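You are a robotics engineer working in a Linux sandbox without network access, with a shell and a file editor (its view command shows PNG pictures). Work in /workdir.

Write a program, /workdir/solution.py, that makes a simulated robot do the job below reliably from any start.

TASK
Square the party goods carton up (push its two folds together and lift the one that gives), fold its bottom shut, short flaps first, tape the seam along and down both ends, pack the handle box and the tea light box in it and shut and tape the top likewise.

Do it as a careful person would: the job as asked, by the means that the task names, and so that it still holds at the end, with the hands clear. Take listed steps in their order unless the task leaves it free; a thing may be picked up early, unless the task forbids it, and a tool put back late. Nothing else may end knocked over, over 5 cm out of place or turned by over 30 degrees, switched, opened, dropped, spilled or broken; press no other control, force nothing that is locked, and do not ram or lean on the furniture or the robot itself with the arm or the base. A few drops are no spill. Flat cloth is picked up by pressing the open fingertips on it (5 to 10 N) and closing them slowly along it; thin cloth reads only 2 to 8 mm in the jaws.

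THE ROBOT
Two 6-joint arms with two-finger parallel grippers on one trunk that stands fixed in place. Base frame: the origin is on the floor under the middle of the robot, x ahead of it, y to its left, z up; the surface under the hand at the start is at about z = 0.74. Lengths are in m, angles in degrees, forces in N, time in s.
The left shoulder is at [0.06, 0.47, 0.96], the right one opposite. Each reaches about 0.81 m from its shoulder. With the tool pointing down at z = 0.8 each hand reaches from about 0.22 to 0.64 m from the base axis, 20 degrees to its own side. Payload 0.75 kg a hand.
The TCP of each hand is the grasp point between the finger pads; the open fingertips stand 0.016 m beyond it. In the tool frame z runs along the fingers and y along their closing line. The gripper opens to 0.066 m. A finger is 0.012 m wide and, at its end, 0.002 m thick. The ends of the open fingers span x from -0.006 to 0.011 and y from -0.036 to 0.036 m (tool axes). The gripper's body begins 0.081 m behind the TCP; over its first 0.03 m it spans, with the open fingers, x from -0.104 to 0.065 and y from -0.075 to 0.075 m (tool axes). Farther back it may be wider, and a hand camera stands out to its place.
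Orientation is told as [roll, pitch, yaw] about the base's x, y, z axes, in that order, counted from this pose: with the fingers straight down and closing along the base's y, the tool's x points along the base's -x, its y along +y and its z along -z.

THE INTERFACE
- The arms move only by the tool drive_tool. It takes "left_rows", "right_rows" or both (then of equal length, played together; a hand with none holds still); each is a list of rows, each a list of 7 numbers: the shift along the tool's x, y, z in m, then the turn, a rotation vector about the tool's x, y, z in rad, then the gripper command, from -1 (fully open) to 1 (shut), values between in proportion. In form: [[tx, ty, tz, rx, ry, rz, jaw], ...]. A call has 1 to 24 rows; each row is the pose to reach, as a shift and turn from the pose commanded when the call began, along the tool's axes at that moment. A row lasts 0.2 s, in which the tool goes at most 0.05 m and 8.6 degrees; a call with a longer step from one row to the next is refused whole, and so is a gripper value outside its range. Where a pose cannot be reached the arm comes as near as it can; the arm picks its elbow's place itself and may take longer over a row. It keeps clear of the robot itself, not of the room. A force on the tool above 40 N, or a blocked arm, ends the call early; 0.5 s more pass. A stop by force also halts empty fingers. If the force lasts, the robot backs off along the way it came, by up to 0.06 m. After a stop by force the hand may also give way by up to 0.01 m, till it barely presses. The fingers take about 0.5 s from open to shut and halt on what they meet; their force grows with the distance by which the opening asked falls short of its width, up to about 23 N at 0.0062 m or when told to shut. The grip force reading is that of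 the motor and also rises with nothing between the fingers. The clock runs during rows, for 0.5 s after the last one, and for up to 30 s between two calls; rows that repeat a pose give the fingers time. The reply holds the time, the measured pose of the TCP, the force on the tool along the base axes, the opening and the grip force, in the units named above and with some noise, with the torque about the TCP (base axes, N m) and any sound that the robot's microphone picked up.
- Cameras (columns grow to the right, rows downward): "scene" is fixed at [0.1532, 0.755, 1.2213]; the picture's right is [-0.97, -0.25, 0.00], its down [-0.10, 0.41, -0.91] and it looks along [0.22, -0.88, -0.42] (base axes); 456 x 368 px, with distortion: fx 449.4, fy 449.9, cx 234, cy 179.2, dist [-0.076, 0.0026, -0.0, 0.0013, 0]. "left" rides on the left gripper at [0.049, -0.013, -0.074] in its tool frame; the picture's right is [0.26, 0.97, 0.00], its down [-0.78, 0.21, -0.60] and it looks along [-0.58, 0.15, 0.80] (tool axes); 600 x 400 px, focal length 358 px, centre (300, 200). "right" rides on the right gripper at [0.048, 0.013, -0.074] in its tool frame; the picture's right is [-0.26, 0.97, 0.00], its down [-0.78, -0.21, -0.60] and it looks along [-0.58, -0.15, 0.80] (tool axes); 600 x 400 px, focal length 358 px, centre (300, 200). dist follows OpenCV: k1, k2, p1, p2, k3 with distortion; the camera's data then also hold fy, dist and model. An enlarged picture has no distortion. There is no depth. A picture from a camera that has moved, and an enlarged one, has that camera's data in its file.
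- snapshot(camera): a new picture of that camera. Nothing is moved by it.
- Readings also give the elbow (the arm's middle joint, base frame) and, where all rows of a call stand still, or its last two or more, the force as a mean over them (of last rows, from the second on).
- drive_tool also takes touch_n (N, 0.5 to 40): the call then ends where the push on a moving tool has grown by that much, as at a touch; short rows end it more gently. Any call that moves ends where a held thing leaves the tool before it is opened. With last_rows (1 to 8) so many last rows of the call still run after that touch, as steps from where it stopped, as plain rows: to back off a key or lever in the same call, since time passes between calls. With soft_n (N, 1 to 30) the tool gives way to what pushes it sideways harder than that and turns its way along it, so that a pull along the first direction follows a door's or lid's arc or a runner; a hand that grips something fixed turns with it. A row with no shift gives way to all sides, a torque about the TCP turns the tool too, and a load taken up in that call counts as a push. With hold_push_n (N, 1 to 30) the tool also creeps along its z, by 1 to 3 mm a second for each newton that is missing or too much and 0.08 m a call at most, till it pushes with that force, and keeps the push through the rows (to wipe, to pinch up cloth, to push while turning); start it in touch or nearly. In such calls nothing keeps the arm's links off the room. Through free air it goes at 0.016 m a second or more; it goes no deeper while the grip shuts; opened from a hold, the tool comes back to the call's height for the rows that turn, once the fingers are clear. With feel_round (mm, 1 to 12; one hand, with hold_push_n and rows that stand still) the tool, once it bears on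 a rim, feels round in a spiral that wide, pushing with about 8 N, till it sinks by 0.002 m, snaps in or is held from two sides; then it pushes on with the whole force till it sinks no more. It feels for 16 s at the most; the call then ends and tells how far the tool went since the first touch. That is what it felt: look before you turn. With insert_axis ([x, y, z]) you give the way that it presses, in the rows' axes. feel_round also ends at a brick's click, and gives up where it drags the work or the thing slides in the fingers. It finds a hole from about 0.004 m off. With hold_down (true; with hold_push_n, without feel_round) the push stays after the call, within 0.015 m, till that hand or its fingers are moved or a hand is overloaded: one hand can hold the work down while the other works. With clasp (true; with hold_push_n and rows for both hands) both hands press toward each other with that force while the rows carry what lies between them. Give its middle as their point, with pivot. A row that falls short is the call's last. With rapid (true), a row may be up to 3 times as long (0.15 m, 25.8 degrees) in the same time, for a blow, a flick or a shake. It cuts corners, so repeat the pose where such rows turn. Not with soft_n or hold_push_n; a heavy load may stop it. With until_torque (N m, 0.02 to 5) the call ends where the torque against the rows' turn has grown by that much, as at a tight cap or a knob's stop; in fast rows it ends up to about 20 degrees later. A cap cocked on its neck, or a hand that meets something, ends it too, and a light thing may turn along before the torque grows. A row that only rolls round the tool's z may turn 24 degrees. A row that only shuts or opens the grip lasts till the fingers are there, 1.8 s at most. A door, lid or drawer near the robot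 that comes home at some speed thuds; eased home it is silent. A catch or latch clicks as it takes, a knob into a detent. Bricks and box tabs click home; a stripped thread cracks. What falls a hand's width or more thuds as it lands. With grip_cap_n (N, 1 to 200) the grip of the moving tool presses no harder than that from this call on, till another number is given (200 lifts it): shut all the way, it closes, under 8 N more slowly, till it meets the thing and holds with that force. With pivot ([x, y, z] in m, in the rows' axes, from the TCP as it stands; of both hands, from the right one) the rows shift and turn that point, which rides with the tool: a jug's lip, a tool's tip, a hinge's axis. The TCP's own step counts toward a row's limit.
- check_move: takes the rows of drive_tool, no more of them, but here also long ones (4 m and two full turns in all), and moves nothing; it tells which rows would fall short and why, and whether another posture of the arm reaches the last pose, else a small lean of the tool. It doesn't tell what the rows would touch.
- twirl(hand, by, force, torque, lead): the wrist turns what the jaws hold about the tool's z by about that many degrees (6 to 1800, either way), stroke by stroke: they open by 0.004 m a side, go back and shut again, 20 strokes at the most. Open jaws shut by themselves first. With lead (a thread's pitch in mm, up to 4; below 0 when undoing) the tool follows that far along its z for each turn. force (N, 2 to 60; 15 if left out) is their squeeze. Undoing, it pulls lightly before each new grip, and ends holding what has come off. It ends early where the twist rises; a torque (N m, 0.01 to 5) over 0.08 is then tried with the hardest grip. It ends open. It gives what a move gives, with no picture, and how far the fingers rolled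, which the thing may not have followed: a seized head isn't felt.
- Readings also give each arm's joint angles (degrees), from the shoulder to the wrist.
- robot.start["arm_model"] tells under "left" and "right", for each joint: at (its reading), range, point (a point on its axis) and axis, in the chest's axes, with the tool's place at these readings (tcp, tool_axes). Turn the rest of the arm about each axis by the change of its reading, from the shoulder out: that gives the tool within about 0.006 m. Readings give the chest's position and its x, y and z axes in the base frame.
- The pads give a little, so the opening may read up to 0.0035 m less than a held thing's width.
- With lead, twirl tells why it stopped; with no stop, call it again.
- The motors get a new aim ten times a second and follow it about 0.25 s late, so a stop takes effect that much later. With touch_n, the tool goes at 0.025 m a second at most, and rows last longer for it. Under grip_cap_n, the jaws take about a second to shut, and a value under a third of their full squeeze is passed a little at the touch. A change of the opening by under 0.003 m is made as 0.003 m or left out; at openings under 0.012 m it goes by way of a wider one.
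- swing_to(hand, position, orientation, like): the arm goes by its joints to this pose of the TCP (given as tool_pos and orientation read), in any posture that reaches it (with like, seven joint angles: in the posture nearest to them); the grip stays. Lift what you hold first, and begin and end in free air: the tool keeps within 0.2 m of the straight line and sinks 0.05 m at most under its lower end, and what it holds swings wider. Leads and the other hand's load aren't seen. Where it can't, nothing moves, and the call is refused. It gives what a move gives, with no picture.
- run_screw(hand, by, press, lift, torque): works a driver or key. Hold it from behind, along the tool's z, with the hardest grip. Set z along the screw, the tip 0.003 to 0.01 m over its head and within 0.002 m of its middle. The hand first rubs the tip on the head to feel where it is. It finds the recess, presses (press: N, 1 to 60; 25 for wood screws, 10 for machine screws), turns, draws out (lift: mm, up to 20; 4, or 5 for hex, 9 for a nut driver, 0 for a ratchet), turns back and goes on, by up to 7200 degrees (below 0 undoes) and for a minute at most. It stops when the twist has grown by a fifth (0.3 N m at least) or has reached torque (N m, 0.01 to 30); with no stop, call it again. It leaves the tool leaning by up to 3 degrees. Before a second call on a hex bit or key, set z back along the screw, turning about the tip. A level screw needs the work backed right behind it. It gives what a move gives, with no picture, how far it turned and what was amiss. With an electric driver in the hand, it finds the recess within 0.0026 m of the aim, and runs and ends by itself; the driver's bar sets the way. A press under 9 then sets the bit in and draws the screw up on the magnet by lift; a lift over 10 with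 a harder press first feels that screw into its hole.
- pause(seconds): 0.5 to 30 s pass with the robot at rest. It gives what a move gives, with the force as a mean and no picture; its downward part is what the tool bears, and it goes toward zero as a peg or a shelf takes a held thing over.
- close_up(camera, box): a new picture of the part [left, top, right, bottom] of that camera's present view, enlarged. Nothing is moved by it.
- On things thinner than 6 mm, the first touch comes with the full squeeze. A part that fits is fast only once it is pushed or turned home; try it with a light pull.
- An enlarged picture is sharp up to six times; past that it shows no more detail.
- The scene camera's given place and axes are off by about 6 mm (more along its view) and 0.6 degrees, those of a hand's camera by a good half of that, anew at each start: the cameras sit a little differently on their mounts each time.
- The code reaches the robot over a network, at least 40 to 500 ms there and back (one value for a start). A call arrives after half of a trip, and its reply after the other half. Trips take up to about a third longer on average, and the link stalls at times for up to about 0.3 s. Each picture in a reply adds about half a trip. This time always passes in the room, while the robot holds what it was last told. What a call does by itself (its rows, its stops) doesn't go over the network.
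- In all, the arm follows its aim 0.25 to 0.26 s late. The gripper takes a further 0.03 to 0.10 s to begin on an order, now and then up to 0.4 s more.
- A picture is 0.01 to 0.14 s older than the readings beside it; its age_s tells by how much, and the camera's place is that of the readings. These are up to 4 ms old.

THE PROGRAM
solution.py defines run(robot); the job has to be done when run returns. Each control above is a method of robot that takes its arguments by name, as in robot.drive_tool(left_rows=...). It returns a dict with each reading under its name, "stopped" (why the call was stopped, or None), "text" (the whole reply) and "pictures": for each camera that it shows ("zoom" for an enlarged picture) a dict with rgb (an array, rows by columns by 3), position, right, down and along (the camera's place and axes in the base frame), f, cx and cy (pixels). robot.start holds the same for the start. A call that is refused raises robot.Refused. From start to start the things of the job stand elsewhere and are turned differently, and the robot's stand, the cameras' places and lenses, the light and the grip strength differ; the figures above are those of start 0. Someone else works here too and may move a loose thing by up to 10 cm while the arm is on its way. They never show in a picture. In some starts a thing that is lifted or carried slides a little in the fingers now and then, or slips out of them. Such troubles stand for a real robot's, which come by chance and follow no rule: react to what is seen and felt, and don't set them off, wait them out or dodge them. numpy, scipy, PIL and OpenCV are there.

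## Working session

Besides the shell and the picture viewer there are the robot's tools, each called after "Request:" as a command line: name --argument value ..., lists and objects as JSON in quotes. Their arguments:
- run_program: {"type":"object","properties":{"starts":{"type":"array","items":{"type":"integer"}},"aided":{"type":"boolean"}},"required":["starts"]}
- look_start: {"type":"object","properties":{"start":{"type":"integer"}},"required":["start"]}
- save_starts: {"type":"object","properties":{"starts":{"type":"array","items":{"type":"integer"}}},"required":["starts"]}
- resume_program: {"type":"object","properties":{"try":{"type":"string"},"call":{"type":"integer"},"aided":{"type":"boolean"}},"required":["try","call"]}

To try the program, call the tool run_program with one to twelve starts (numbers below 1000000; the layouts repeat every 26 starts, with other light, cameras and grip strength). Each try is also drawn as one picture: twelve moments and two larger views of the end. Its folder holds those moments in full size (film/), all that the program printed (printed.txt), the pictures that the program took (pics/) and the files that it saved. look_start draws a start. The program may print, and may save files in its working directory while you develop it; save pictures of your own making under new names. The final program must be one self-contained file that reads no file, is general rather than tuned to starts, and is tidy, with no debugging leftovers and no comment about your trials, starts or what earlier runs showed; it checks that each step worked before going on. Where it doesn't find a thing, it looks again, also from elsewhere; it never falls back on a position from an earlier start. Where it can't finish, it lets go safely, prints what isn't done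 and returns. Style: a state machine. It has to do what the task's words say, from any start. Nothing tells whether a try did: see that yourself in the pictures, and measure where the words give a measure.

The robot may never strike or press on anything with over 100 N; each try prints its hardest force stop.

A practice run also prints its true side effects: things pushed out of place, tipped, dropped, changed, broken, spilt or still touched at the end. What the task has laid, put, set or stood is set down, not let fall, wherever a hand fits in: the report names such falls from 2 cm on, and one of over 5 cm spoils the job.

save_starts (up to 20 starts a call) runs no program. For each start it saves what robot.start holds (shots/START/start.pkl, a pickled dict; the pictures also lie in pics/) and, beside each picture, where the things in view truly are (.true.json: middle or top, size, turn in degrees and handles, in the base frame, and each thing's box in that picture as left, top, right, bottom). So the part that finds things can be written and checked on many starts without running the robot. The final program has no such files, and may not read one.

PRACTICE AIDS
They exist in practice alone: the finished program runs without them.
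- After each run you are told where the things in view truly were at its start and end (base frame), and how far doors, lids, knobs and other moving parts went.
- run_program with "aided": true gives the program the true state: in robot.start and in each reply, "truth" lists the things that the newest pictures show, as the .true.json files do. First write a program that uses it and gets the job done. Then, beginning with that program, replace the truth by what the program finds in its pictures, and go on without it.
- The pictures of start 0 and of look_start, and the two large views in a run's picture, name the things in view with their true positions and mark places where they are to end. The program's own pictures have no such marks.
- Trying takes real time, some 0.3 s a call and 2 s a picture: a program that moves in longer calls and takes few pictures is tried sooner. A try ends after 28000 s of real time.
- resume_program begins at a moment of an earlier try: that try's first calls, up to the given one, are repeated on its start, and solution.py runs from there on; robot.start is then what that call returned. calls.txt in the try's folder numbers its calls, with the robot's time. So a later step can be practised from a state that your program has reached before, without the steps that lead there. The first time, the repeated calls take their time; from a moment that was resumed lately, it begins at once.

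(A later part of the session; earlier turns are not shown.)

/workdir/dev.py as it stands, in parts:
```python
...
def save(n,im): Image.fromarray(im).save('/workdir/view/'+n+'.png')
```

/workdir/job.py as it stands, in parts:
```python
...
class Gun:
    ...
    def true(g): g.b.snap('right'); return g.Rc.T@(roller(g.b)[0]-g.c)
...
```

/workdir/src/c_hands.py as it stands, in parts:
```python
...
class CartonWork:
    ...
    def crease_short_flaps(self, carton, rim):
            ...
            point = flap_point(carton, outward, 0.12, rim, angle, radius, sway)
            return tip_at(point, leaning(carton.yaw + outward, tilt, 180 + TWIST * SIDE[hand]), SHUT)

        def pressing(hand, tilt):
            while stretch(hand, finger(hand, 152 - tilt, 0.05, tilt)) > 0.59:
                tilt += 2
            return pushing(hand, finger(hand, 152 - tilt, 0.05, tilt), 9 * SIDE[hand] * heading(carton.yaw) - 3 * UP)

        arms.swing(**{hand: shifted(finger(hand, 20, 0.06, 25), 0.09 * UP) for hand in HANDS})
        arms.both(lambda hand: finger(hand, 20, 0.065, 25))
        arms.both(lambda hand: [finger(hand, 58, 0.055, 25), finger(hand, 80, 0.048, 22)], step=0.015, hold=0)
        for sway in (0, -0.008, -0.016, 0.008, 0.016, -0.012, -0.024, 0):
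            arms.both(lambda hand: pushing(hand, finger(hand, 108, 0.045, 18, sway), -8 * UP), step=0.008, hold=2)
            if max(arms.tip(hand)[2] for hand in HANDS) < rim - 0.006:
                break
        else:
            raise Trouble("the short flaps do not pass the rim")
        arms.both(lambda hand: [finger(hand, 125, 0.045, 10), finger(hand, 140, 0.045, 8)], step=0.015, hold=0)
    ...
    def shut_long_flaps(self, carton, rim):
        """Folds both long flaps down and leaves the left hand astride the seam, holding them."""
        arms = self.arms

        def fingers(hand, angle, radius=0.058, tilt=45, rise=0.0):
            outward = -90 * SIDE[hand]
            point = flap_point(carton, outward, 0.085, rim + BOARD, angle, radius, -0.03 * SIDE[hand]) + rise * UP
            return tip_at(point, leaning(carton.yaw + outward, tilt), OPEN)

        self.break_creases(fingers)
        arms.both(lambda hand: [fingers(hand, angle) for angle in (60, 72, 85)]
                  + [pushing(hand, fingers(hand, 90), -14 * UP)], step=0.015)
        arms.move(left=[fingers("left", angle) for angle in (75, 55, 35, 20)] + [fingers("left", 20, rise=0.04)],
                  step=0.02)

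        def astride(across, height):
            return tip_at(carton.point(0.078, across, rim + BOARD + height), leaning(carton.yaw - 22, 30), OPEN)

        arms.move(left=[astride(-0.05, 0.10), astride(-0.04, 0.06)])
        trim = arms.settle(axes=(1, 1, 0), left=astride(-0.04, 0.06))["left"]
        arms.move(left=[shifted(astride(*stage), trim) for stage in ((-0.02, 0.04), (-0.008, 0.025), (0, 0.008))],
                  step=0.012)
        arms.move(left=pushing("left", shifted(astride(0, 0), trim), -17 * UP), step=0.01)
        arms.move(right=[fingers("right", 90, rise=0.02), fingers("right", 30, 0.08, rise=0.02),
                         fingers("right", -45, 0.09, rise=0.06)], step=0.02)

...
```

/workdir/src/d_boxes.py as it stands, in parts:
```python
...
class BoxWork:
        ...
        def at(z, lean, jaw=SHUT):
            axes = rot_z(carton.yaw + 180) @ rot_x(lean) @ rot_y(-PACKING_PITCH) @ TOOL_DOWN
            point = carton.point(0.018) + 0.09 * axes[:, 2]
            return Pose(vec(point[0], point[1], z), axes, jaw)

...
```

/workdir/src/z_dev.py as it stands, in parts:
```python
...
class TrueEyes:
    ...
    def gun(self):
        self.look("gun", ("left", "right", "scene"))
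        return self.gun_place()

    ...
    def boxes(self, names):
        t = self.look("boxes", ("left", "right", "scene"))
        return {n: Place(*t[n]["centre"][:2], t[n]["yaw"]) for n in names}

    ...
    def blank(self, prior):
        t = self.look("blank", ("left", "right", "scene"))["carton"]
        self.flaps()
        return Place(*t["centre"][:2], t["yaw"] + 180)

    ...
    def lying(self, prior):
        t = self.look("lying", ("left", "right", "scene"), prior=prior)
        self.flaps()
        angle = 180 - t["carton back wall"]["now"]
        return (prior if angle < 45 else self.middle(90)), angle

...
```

Request:
resume_program --try "080_start17" --call 137 --aided true

```text
start 17: the program ran to its end; ended at 326 s after 97 calls; force stops 0; side effects: parcel back bottom is still touched; parcel front bottom is still touched; picture: runs/087_start17/film.png
truly, at the start (base frame, m): party goods carton middle [0.404, -0.048, 0.742], turned -80.0 degrees; handle box middle [0.32, 0.164, 0.759], turned 39.0 degrees; party goods carton inside top [0.35, -0.057, 0.828], turned -80.0 degrees; tea light box middle [0.522, 0.239, 0.758], turned -4.0 degrees; party goods carton back bottom flap middle [0.33, -0.233, 0.752], turned to 0.0 degrees (shut 90.0, open 0.0); party goods carton front bottom flap middle [0.302, -0.065, 0.742], turned to 0.0 degrees (shut 90.0, open 0.0); party goods carton left bottom flap middle [0.3, -0.03, 0.749], turned to 0.0 degrees (shut 90.0, open 0.0); party goods carton back wall middle [0.433, -0.216, 0.752], turned to 178.0 degrees (shut 90.0, open 0.0); party goods carton left wall middle [0.398, -0.014, 0.749], turned to 2.0 degrees (shut 90.0, open 0.0); party goods carton back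 top flap middle [0.535, -0.198, 0.752], turned to 0.0 degrees (shut 90.0, open 0.0); party goods carton front top flap middle [0.507, -0.031, 0.742], turned to 0.0 degrees (shut 90.0, open 0.0); party goods carton left top flap middle [0.497, 0.003, 0.749], turned to 0.0 degrees (shut 90.0, open 0.0); blue tape gun middle [0.404, -0.501, 0.769], turned 10.0 degrees
truly, at the end (base frame, m): party goods carton middle [0.352, -0.223, 0.886], turned -15.0 degrees; handle box middle [0.55, 0.322, 0.759], turned 0.0 degrees; party goods carton inside top [0.374, -0.139, 0.941], turned -15.0 degrees; tea light box middle [0.366, 0.321, 0.758], turned 0.0 degrees; party goods carton left bottom flap middle [0.301, -0.122, 0.941], turned to 92.6 degrees (shut 90.0, open 0.0); party goods carton left wall middle [0.259, -0.109, 0.886], turned to 87.7 degrees (shut 90.0, open 0.0); party goods carton front bottom flap middle [0.363, -0.182, 0.946], turned to 90.2 degrees (shut 90.0, open 0.0); party goods carton back bottom flap middle [0.391, -0.099, 0.947], turned to 90.4 degrees (shut 90.0, open 0.0); party goods carton back wall middle [0.402, -0.057, 0.886], turned to 92.3 degrees (shut 90.0, open 0.0); party goods carton right bottom flap middle [0.454, -0.159, 0.941], turned to 93.1 degrees (shut 90.0, open 0.0); party goods carton left top flap middle [0.259, -0.108, 0.786], turned to -0.1 degrees (shut 90.0, open 0.0); party goods carton back top flap middle [0.403, -0.056, 0.783], turned to -1.3 degrees (shut 90.0, open 0.0); party goods carton right wall middle [0.495, -0.171, 0.886], turned to 87.7 degrees (shut 90.0, open 0.0); blue tape gun middle [0.404, -0.501, 0.769], turned 10.0 degrees
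truly, parts that move: party goods carton back bottom flap turns from 90 (shut) to 0 (open) degrees: 0 at the start, -1 to 90.4 on the way, 90.4 at the end; party goods carton front bottom flap turns from 90 (shut) to 0 (open) degrees: 0 at the start, -1.5 to 90.4 on the way, 90.2 at the end; party goods carton left bottom flap turns from 90 (shut) to 0 (open) degrees: 0 at the start, 0 to 162.7 on the way, 92.6 at the end; party goods carton back wall turns from 90 (shut) to 0 (open) degrees: 178 at the start, 84.6 to 178 on the way, 92.3 at the end; party goods carton left wall turns from 90 (shut) to 0 (open) degrees: 2 at the start, 2 to 95.4 on the way, 87.7 at the end; party goods carton back top flap turns from 90 (shut) to 0 (open) degrees: 0 at the start, -1.3 to 3.8 on the way, -1.3 at the end; party goods carton front top flap turns from 90 (shut) to 0 (open) degrees: 0 at the start, -1.3 to 7.7 on the way, 7.7 at the end; party goods carton left top flap turns from 90 (shut) to 0 (open) degrees: 0 at the start, -0.1 to 0 on the way, -0.1 at the end
== [138] fold_short_flaps t=194
    C [0.284, -0.04, 0.886] -94.0 90 bbf=0 btf=0 bw=104 fbf=1 ftf=0 lbf=0 ltf=0 lw=95 rbf=0 rtf=-0 rw=95
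== [161] crease_short_flaps t=226
    C [0.284, -0.048, 0.886] -93.0 90 bbf=-1 btf=0 bw=104 fbf=0 ftf=0 lbf=25 ltf=0 lw=88 rbf=36 rtf=-0 rw=88
== [188] turn_for_taping t=263
    C [0.285, -0.044, 0.886] -93.0 90 bbf=-1 btf=0 bw=104 fbf=0 ftf=0 lbf=103 ltf=0 lw=88 rbf=104 rtf=-0 rw=88
flap 0.0024
== [205] turn_for_taping t=287
    C [0.351, -0.218, 0.886] -12.0 90 bbf=-1 btf=0 bw=92 fbf=-1 ftf=0 lbf=98 ltf=0 lw=88 rbf=98 rtf=-0 rw=88
== [210] fold_long_flaps t=291
== [234] take_gun t=326
```

```bash
cd /workdir && cat runs/087_start17/trace.txt | grep -v "watch\|steer" | cut -c1-200
```

```text
[146] break_creases:528 l (357 146 1114) d(-1 1 4) F(0 0 2) w66 r (340 -240 1114) d(-2 -2 4) F(-0 -0 3) w66  C [371 -38 886] -94.0 90 lw [95.4, 0.1, 0.2, -0.1]
[148] break_creases:528 l (383 141 1093) d(-1 0 5) F(1 0 3) w66 r (356 -234 1091) d(-2 -1 3) F(-1 -0 2) w66  C [371 -38 886] -94.0 90 lw [95.4, 0.1, 0.2, -0.1]
[150] break_creases:529 l (383 118 1010) d(1 -1 5) F(1 -1 2) w66 r (358 -210 1009) d(-1 1 3) F(1 1 2) w66  C [371 -38 886] -94.0 90 lw [95.4, 0.1, 0.2, -0.1]
[152] break_creases:530 l (382 119 1006) d(1 -1 5) F(2 -0 2) w66 r (358 -211 1006) d(-2 1 3) F(-0 2 3) w66  C [371 -38 886] -94.0 90 lw [95.4, 0.1, 0.2, -0.1]
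[154] break_creases:531 l (377 87 1017) d(-3 1 2) F(-4 2 2) w66 r (359 -165 989) d(-3 -1 3) F(-5 -2 1) w66  C [371 -34 886] -94.0 90 lw [93.0, 0.1, 0.3, -0.1]
[156] break_creases:533 l (381 51 977) d(4 -1 14) F(2 1 9) w66  C [374 -41 886] -94.0 90 lw [90.5, 36.5, 6.0, -0.1]
[158] break_creases:534 r (369 -127 992) d(4 -3 9) F(-1 -3 7) w66  C [376 -40 886] -93.0 90 lw [89.3, 37.7, 43.2, -0.1]
[160] break_short_flaps:546 l (380 89 1063) d(0 0 -11) F(0 -1 -4) w66 r (360 -180 1067) d(-1 1 -7) F(2 2 -5) w66  C [370 -56 886] -93.0 90 lw [87.8, 25.3, 36.0, -0.1]
[169] crease_short_flaps:567 l (375 52 1093) d(-1 3 -1) F(-7 8 -4) w0 r (365 -157 1097) d(0 -2 3) F(1 1 4) w0  C [370 -56 886] -93.0 90 lw [87.8, 25.3, 36.0, -0.1]
[171] crease_short_flaps:568 l (378 49 1000) d(2 1 -8) F(8 -9 1) w0 r (366 -154 1014) d(1 -1 6) F(1 0 4) w0  C [370 -56 886] -93.0 90 lw [87.8, 25.3, 36.0, -0.1]
[173] crease_short_flaps:569 l (374 19 966) d(-1 -2 9) F(-5 6 3) w0 r (368 -124 967) d(1 1 9) F(-0 0 6) w0  C [370 -56 886] -93.0 90 lw [87.8, 62.1, 71.7, -0.1]
[175] crease_short_flaps:571 l (371 20 933) d(-2 -6 10) F(-1 -1 4) w0 r (365 -126 935) d(0 5 10) F(0 3 4) w0  C [368 -56 886] -93.0 90 lw [87.7, 104.7, 105.2, -0.1]
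[177] crease_short_flaps:576 l (369 27 922) d(-6 -9 9) F(-3 1 2) w0 r (362 -131 921) d(-4 10 8) F(-2 3 3) w0  C [367 -55 886] -93.0 90 lw [87.6, 122.8, 121.3, -0.1]
[179] crease_short_flaps:578 l (376 37 911) d(-14 -16 12) F(-7 2 6) w0 r (368 -147 905) d(-6 9 5) F(-6 -2 2) w0  C [374 -56 886] -92.0 90 lw [87.4, 144.6, 147.4, -0.1]
[181] crease_short_flaps:578 l (378 31 912) d(-12 -16 9) F(4 -11 10) w0 r (368 -161 896) d(-5 8 3) F(-5 -1 1) w0  C [375 -56 886] -92.0 90 lw [87.3, 137.5, 165.1, -0.1]
[183] crease_short_flaps:578 l (376 48 902) d(-14 -18 9) F(-6 1 5) w0 r (369 -138 908) d(-6 13 4) F(7 11 6) w0  C [372 -53 886] -92.0 90 lw [86.0, 162.7, 145.2, -0.1]
[185] crease_short_flaps:578 l (375 35 904) d(-15 -18 5) F(5 -13 7) w0 r (367 -144 905) d(-7 12 5) F(-5 2 0) w0  C [372 -53 886] -92.0 90 lw [86.1, 145.7, 146.9, -0.1]
[187] crease_short_flaps:579 l (378 36 1060) d(3 -1 -11) F(0 0 -5) w0 r (366 -141 1062) d(-0 1 -9) F(0 2 -4) w0  C [372 -52 886] -93.0 90 lw [87.7, 103.4, 104.0, -0.1]
[211] break_creases:528 l (432 12 1092) d(-0 3 0) F(-10 7 -5) w66 r (369 -291 1094) d(-0 -2 2) F(1 -1 2) w66  C [ 372 -134  886] -12.0 90 lw [87.7, 97.7, 97.9, -0.1]
[213] break_creases:529 l (429 -14 1015) d(1 -2 6) F(1 -1 3) w66 r (372 -265 1014) d(-2 3 5) F(2 1 3) w66  C [ 372 -134  886] -12.0 90 lw [87.7, 97.7, 97.9, -0.1]
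[215] break_creases:530 l (428 -12 1009) d(0 -2 6) F(1 -1 3) w66 r (375 -268 1008) d(-1 2 4) F(-0 1 2) w66  C [ 372 -134  886] -12.0 90 lw [87.7, 97.7, 97.9, -0.1]
[217] break_creases:531 l (419 -42 1018) d(-3 2 0) F(-9 6 0) w66 r (381 -222 992) d(-3 -0 2) F(-6 -2 2) w66  C [ 372 -123  886] -10.0 90 lw [87.7, 97.7, 97.9, -0.1]
[219] break_creases:533 l (422 -77 981) d(8 1 14) F(8 -5 10) w66  C [ 374 -126  886] -11.0 90 lw [87.7, 96.8, 97.0, -0.1]
[221] break_creases:534 r (397 -185 996) d(5 -3 11) F(-2 -4 9) w66  C [ 376 -126  886] -12.0 90 lw [87.7, 92.7, 93.1, -0.1]
[223] shut_long_flaps:593 l (421 -107 947) d(15 2 28) F(-1 2 12) w66 r (403 -169 958) d(12 0 22) F(4 -1 17) w65  C [ 378 -139  886] -15.0 90 lw [87.7, 92.6, 93.1, -0.1]
[225] shut_long_flaps:595 l (417 -73 1047) d(2 0 2) F(-7 8 -2) w66  C [ 378 -138  886] -15.0 90 lw [87.7, 92.6, 93.1, -0.1]
[227] shut_long_flaps:601 l (304 -78 1014) d(-0 -0 5) F(1 -2 4) w66  C [ 378 -138  886] -15.0 90 lw [87.7, 92.6, 93.1, -0.1]
[229] shut_long_flaps:603 l (297 -115 962) d(2 3 5) F(-5 15 1) w66  C [ 378 -138  886] -15.0 90 lw [87.7, 92.6, 93.1, -0.1]
[231] shut_long_flaps:605 l (297 -118 951) d(4 -5 37) F(-2 -4 25) w66  C [ 378 -138  886] -15.0 90 lw [87.7, 92.6, 93.1, -0.1]
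[233] shut_long_flaps:606 r (370 -288 1069) d(-0 -1 -2) F(7 2 1) w66  C [ 377 -140  886] -15.0 90 lw [87.7, 92.6, 93.1, -0.1]
```

```bash
cd /workdir && sed -i 's/shifted(astride(0, 0), trim), -17 \* UP/shifted(astride(0, 0), trim), -13 * UP/; s/finger(hand, 20, 0.06, 25), 0.09/finger(hand, 5, 0.06, 25), 0.09/; s/finger(hand, 20, 0.065, 25)/finger(hand, 5, 0.065, 25)/' src/c_hands.py && ls runs/*/look_*.pkl | awk -F/ '{split($3,a,"_"); k=$3; sub(/look_[0-9]+_/,"",k); sub(/.pkl/,"",k); split($2,r,"_"); c[k" "r[2]]++} END{for(x in c) print x, c[x]}' | sort | tr '\n' ';'; du -sh runs; df -h /workdir | tail -1
cat > looks.py <<'EOF'
import glob,pickle,sys,numpy as np
from PIL import Image, ImageDraw
def load(pattern):
    out=[]
    for f in sorted(glob.glob('/workdir/runs/'+pattern)):
        d=pickle.load(open(f,'rb')); d['file']=f[14:-4]; out.append(d)
    return out
def sheet(ims,cols,name='a',w=500):
    ims=[(Image.fromarray(np.ascontiguousarray(i).astype(np.uint8)).convert('RGB'),t) for i,t in ims]
    ims=[(i.resize((w,int(i.height*w/i.width)),Image.LANCZOS),t) for i,t in ims]
    h=max(i.height for i,_ in ims)
    W=Image.new('RGB',(w*cols,h*((len(ims)+cols-1)//cols)))
    for k,(i,t) in enumerate(ims):
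        ImageDraw.Draw(i).text((3,3),t,fill=(255,255,0)); W.paste(i,((k%cols)*w,(k//cols)*h))
    W.save('/workdir/view/%s.png'%name)
EOF
python3 - <<'EOF'
import sys; sys.path.insert(0,'/workdir')
from looks import *
L=load('069_start0/look_*gun.pkl')[:1]+load('069_start3/look_*boxes.pkl')[:1]+load('069_start13/look_*blank.pkl')[:1]+load('080_start17/look_*lying.pkl')[:1]
sheet([(d['pictures'][c]['rgb'],d['file']+c) for d in L for c in ('left','right','scene')],3)
EOF
```

```text
blank start0 3;blank start13 2;blank start17 2;blank start7 1;box_below start0 4;box_below start13 4;box_below start17 4;box_below start7 7;boxes start0 3;boxes start13 3;boxes start17 3;boxes start7 2;gun start0 2;gun start13 2;gun start14 2;gun start17 2;gun start21 2;gun start3 2;gun start7 1;gun_below start7 4;lying start0 1;lying start17 3;lying start7 6;roller start7 8;standing start17 17;standing start7 111;x start17 18;1.2G	runs
/dev/vda        252G  2.7G   79G   4% /
```

View /workdir/view/a.png

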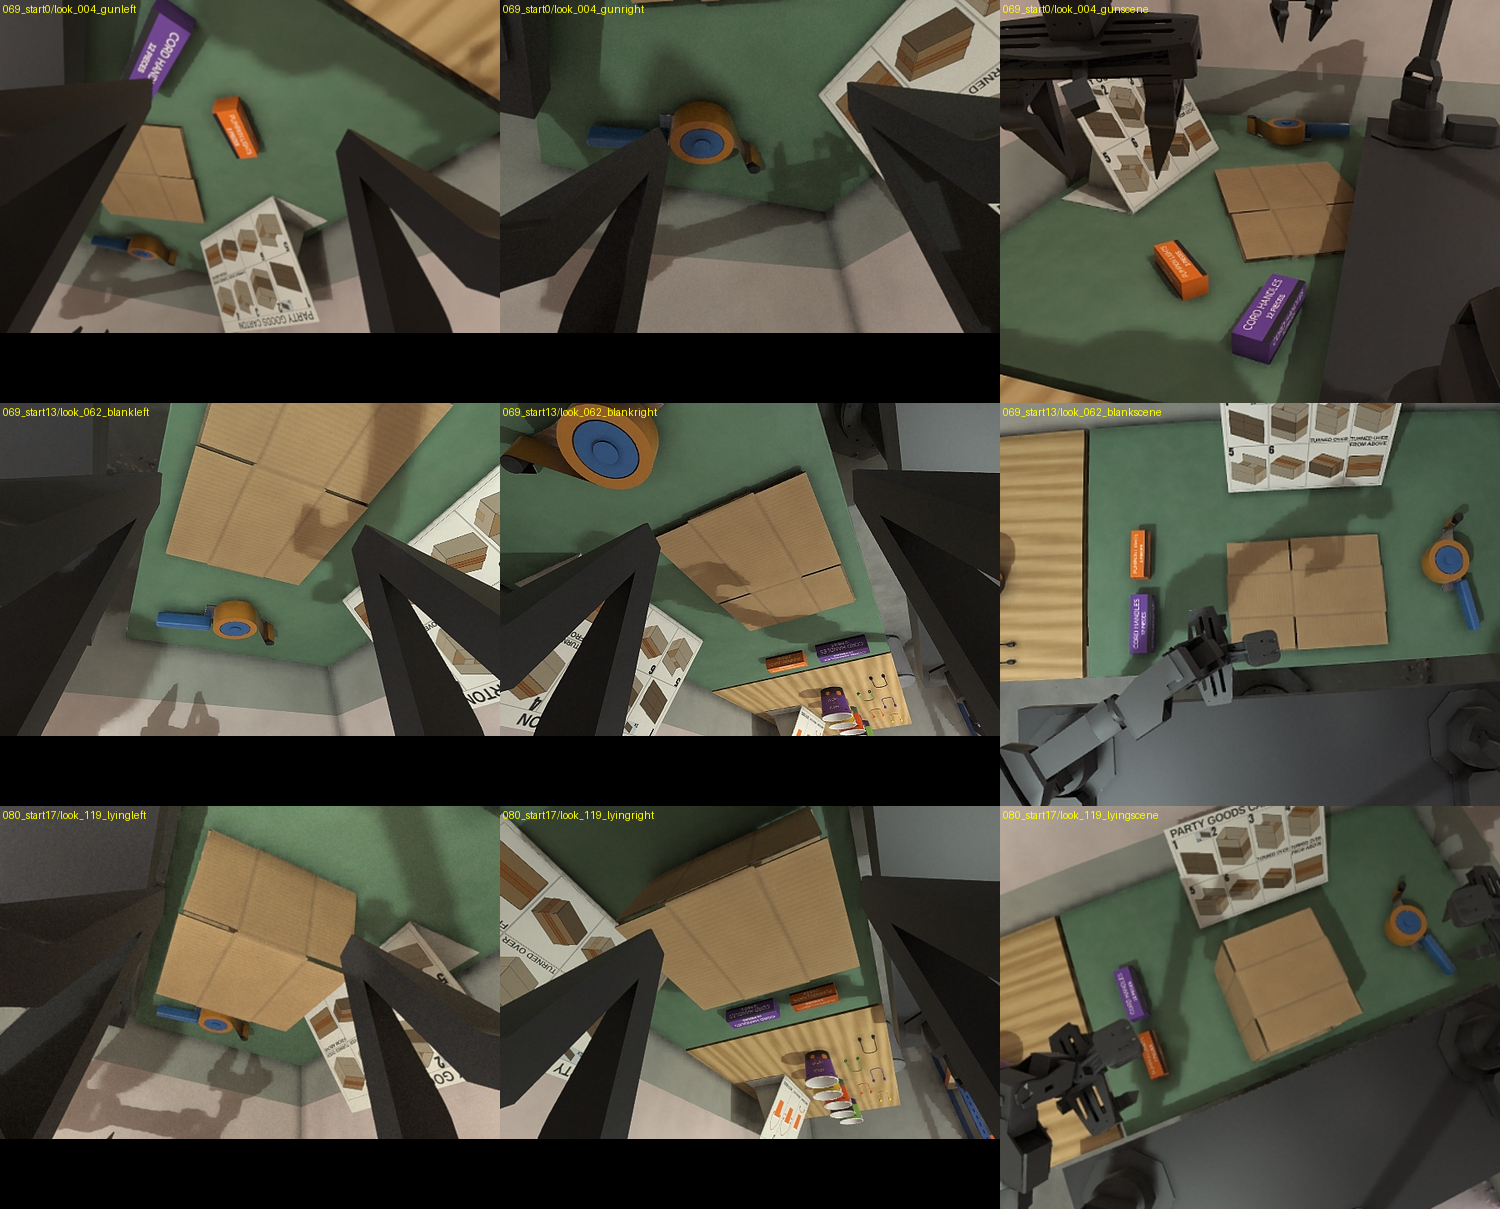

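```bash
cd /workdir && ls shots/3 shots/3/pics 2>/dev/null; python3 - <<'EOF'
import pickle,json,glob
d=pickle.load(open('/workdir/shots/3/start.pkl','rb'))
print({k:(v if k!='rgb' else (v.shape,v.dtype)) for k,v in d['pictures']['scene'].items()})
f=glob.glob('/workdir/shots/3/**/*scene.true.json',recursive=True)[0]
t=json.load(open(f)); 
for x in (t if isinstance(t,list) else t['things']): 
    if 'flap' not in x['name']: print(x)
EOF
python3 - <<'EOF'
import sys,pickle; sys.path.insert(0,'/workdir')
from looks import *
S=[pickle.load(open('/workdir/shots/%d/start.pkl'%i,'rb')) for i in range(26)]
sheet([(S[i]['pictures']['scene']['rgb'],str(i)) for i in range(26) if i not in (0,13)],6,w=330)
EOF
```

```text
shots/3:
pics
start.pkl

shots/3/pics:
000_left.json
000_left.png
000_left.true.json
000_right.json
000_right.png
000_right.true.json
000_scene.json
000_scene.png
000_scene.true.json
{'position': array([-0.2115,  0.4697,  1.1652]), 'right': array([-0.6933, -0.7206,  0.    ]), 'down': array([-0.2424,  0.2332, -0.9417]), 'along': array([ 0.6786, -0.6529, -0.3364]), 'f': 469.0, 'cx': 234.0, 'cy': 179.2, 'fy': 469.6, 'dist': array([-0.076 ,  0.0026, -0.    ,  0.0013,  0.    ]), 'model': 'radial', 'age_s': 0.093, 'rgb': ((368, 456, 3), dtype('uint8'))}
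{'name': 'party goods carton', 'centre': [0.53, -0.24, 0.742], 'size': [0.24, 0.121, 0.004], 'yaw': -103.0, 'tilt': 0, 'foot_top_z': [0.74, 0.743], 'box': [174, 208, 266, 229]}
{'name': 'handle box', 'centre': [0.357, 0.129, 0.759], 'size': [0.15, 0.055, 0.038], 'yaw': 51.0, 'tilt': 0, 'foot_top_z': [0.74, 0.778], 'box': [88, 268, 187, 311]}
{'name': 'party goods carton inside', 'top': [0.477, -0.227, 0.828], 'size': [0.228, 0.158], 'yaw': -103.0}
{'name': 'tea light box', 'centre': [0.533, 0.037, 0.758], 'size': [0.125, 0.045, 0.036], 'yaw': -1.0, 'tilt': 0, 'foot_top_z': [0.74, 0.776], 'box': [104, 217, 158, 259]}
{'name': 'party goods carton left wall', 'centre': [0.538, -0.206, 0.749], 'moves': 'turns', 'axis': [-0.97, 0.23, 0.0], 'pivot': [0.518, -0.288, 0.75], 'now': 2.0, 'shut_open': [90.0, 0.0], 'box': [175, 193, 262, 226]}
{'name': 'party goods carton back wall', 'centre': [0.491, -0.405, 0.752], 'moves': 'turns', 'axis': [-0.97, 0.23, 0.0], 'pivot': [0.463, -0.522, 0.75], 'now': 178.0, 'shut_open': [90.0, 0.0], 'box': [236, 177, 341, 209]}
```

View /workdir/view/a.png

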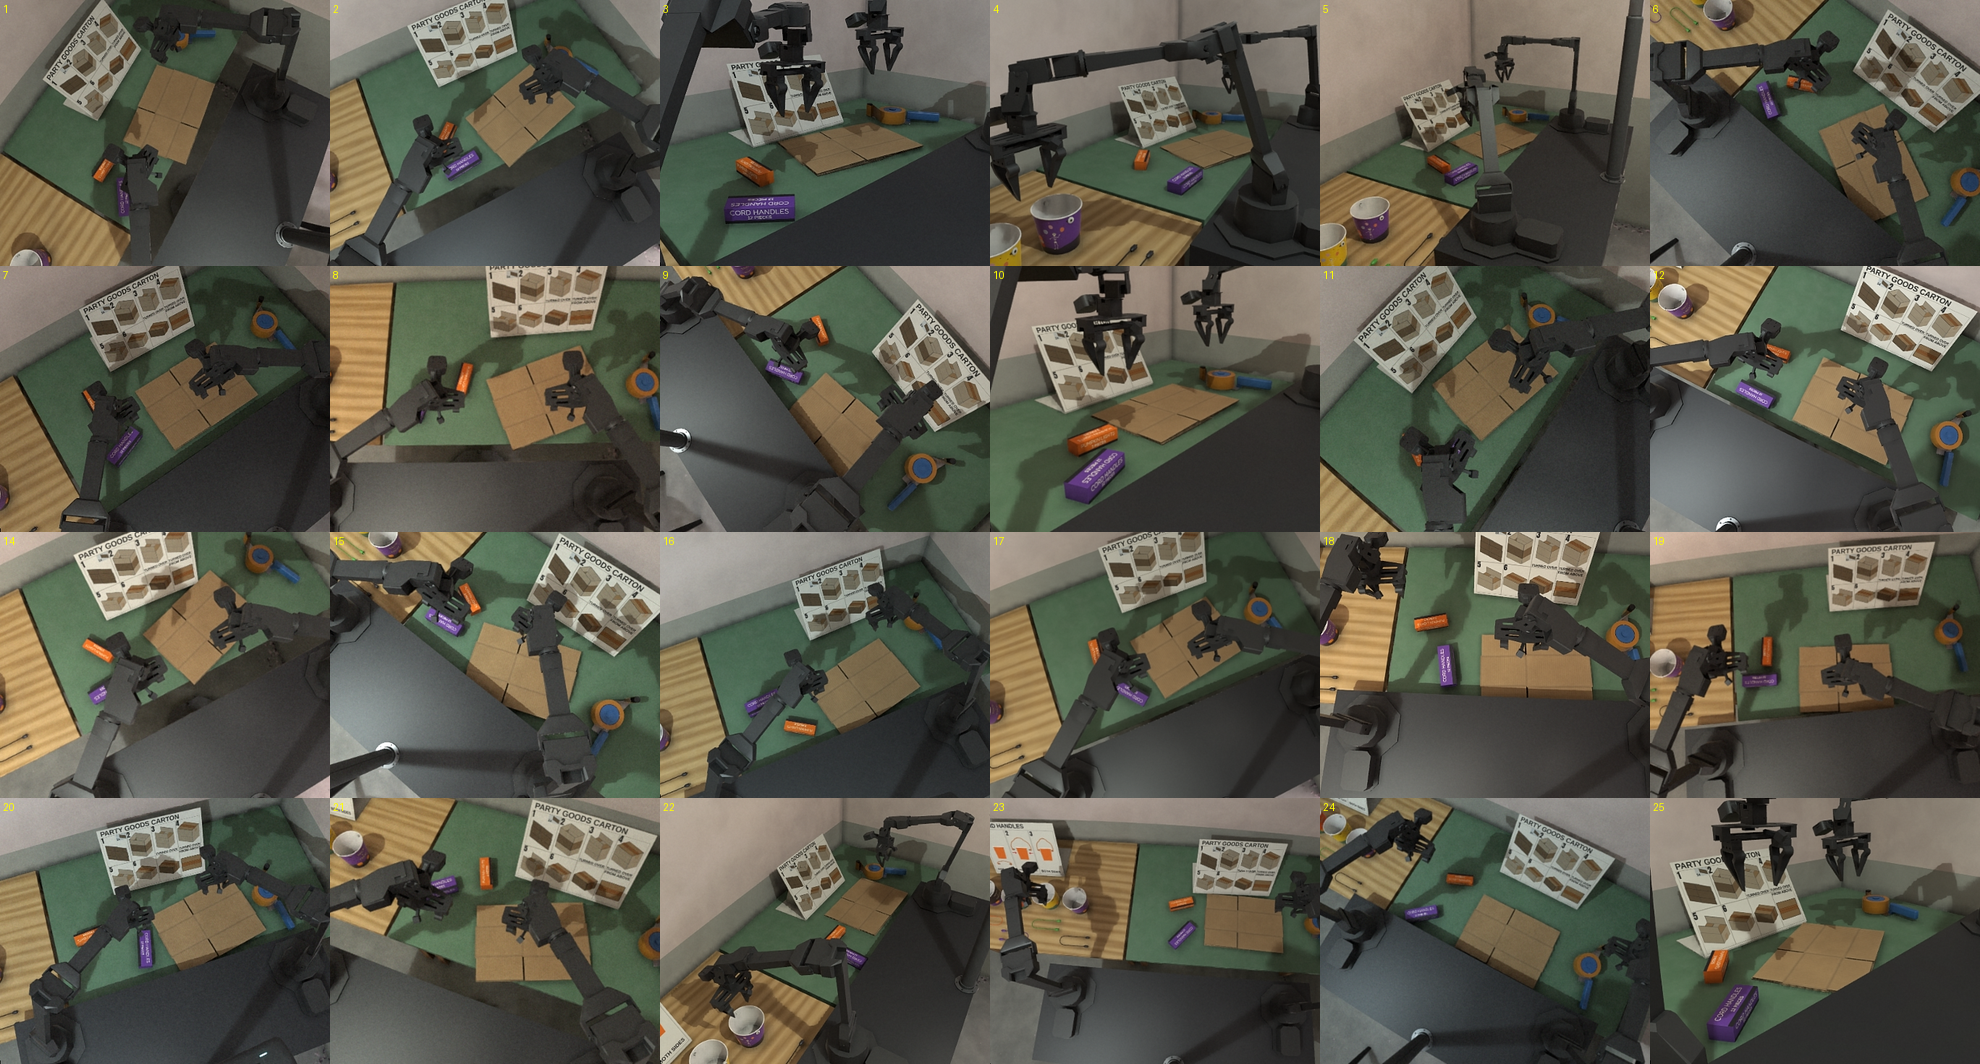

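```bash
cd /workdir && cat > chroma.py <<'EOF'
import sys,pickle,cv2; sys.path.insert(0,'/workdir')
from looks import *
S=[pickle.load(open('/workdir/shots/%d/start.pkl'%i,'rb')) for i in range(26)]
pics=[(s['pictures'][c]['rgb'],'%d%s'%(i,c[0])) for i,s in enumerate(S) for c in ('scene','left','right')]
L=load('069*/look_*.pkl')+load('06[57]*/look_*.pkl')+load('08[07]*/look_*.pkl')
pics2=[(p['rgb'],d['file']) for d in L for c,p in d['pictures'].items()]
def uv(rgb):
    l=np.log(cv2.GaussianBlur(rgb.astype(np.float32),(0,0),0.8)+4)
    return l[...,0]-l[...,1], l[...,2]-l[...,1], l.mean(2)
ims=[];refs=[]
for P in (pics,pics2):
  for lo,hi in ((0,np.log(35)),(np.log(35),9)):
    N=500; H=np.zeros((N,N)); C=np.zeros((N,N,3))
    for rgb,t in P:
        u,v,l=uv(rgb)
        g=(u<-0.15)&(v<-0.12)&(l>np.log(30))
        if g.sum()<500: print('no green',t); continue
        u0,v0=np.median(u[g]),np.median(v[g])
        if lo==0: refs.append((u0,v0))
        m=(l>lo)&(l<=hi)
        x=np.clip(((u-u0-0.33)[m]+1.0)/2.5*N,0,N-1).astype(int); y=np.clip((1.3-(v-v0-0.3)[m])/2.8*N,0,N-1).astype(int)
        np.add.at(H,(y,x),1); np.add.at(C,(y,x),rgb[m]/np.maximum(rgb[m].max(1,keepdims=True),1))
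    im=C/np.maximum(H,1)[...,None]*np.clip(np.log(1+H)/9,0,1)[...,None]*255
    im=im.astype(np.uint8).copy()
    for k in np.arange(-1.5,1.6,0.5):
        cv2.line(im,(int((k+1)/2.5*N),0),(int((k+1)/2.5*N),N),(70,70,70) if k else (130,130,130)); cv2.line(im,(0,int((1.3-k)/2.8*N)),(N,int((1.3-k)/2.8*N)),(70,70,70) if k else (130,130,130))
    ims.append((im,'dark' if lo==0 else 'bright'))
refs=np.array(refs); print(refs.mean(0),refs.std(0),refs.min(0),refs.max(0))
sheet(ims,2,w=700)
EOF
python3 chroma.py
```

```text
no green 22l
no green 22l
no green 065_start7/look_116_roller
no green 067_start7/look_131_roller
no green 067_start7/look_135_roller
no green 065_start7/look_116_roller
no green 067_start7/look_131_roller
no green 067_start7/look_135_roller
[-0.22640182 -0.26460424] [0.02740622 0.04506302] [-0.39700222 -0.75208604] [-0.17169833 -0.19244123]
```

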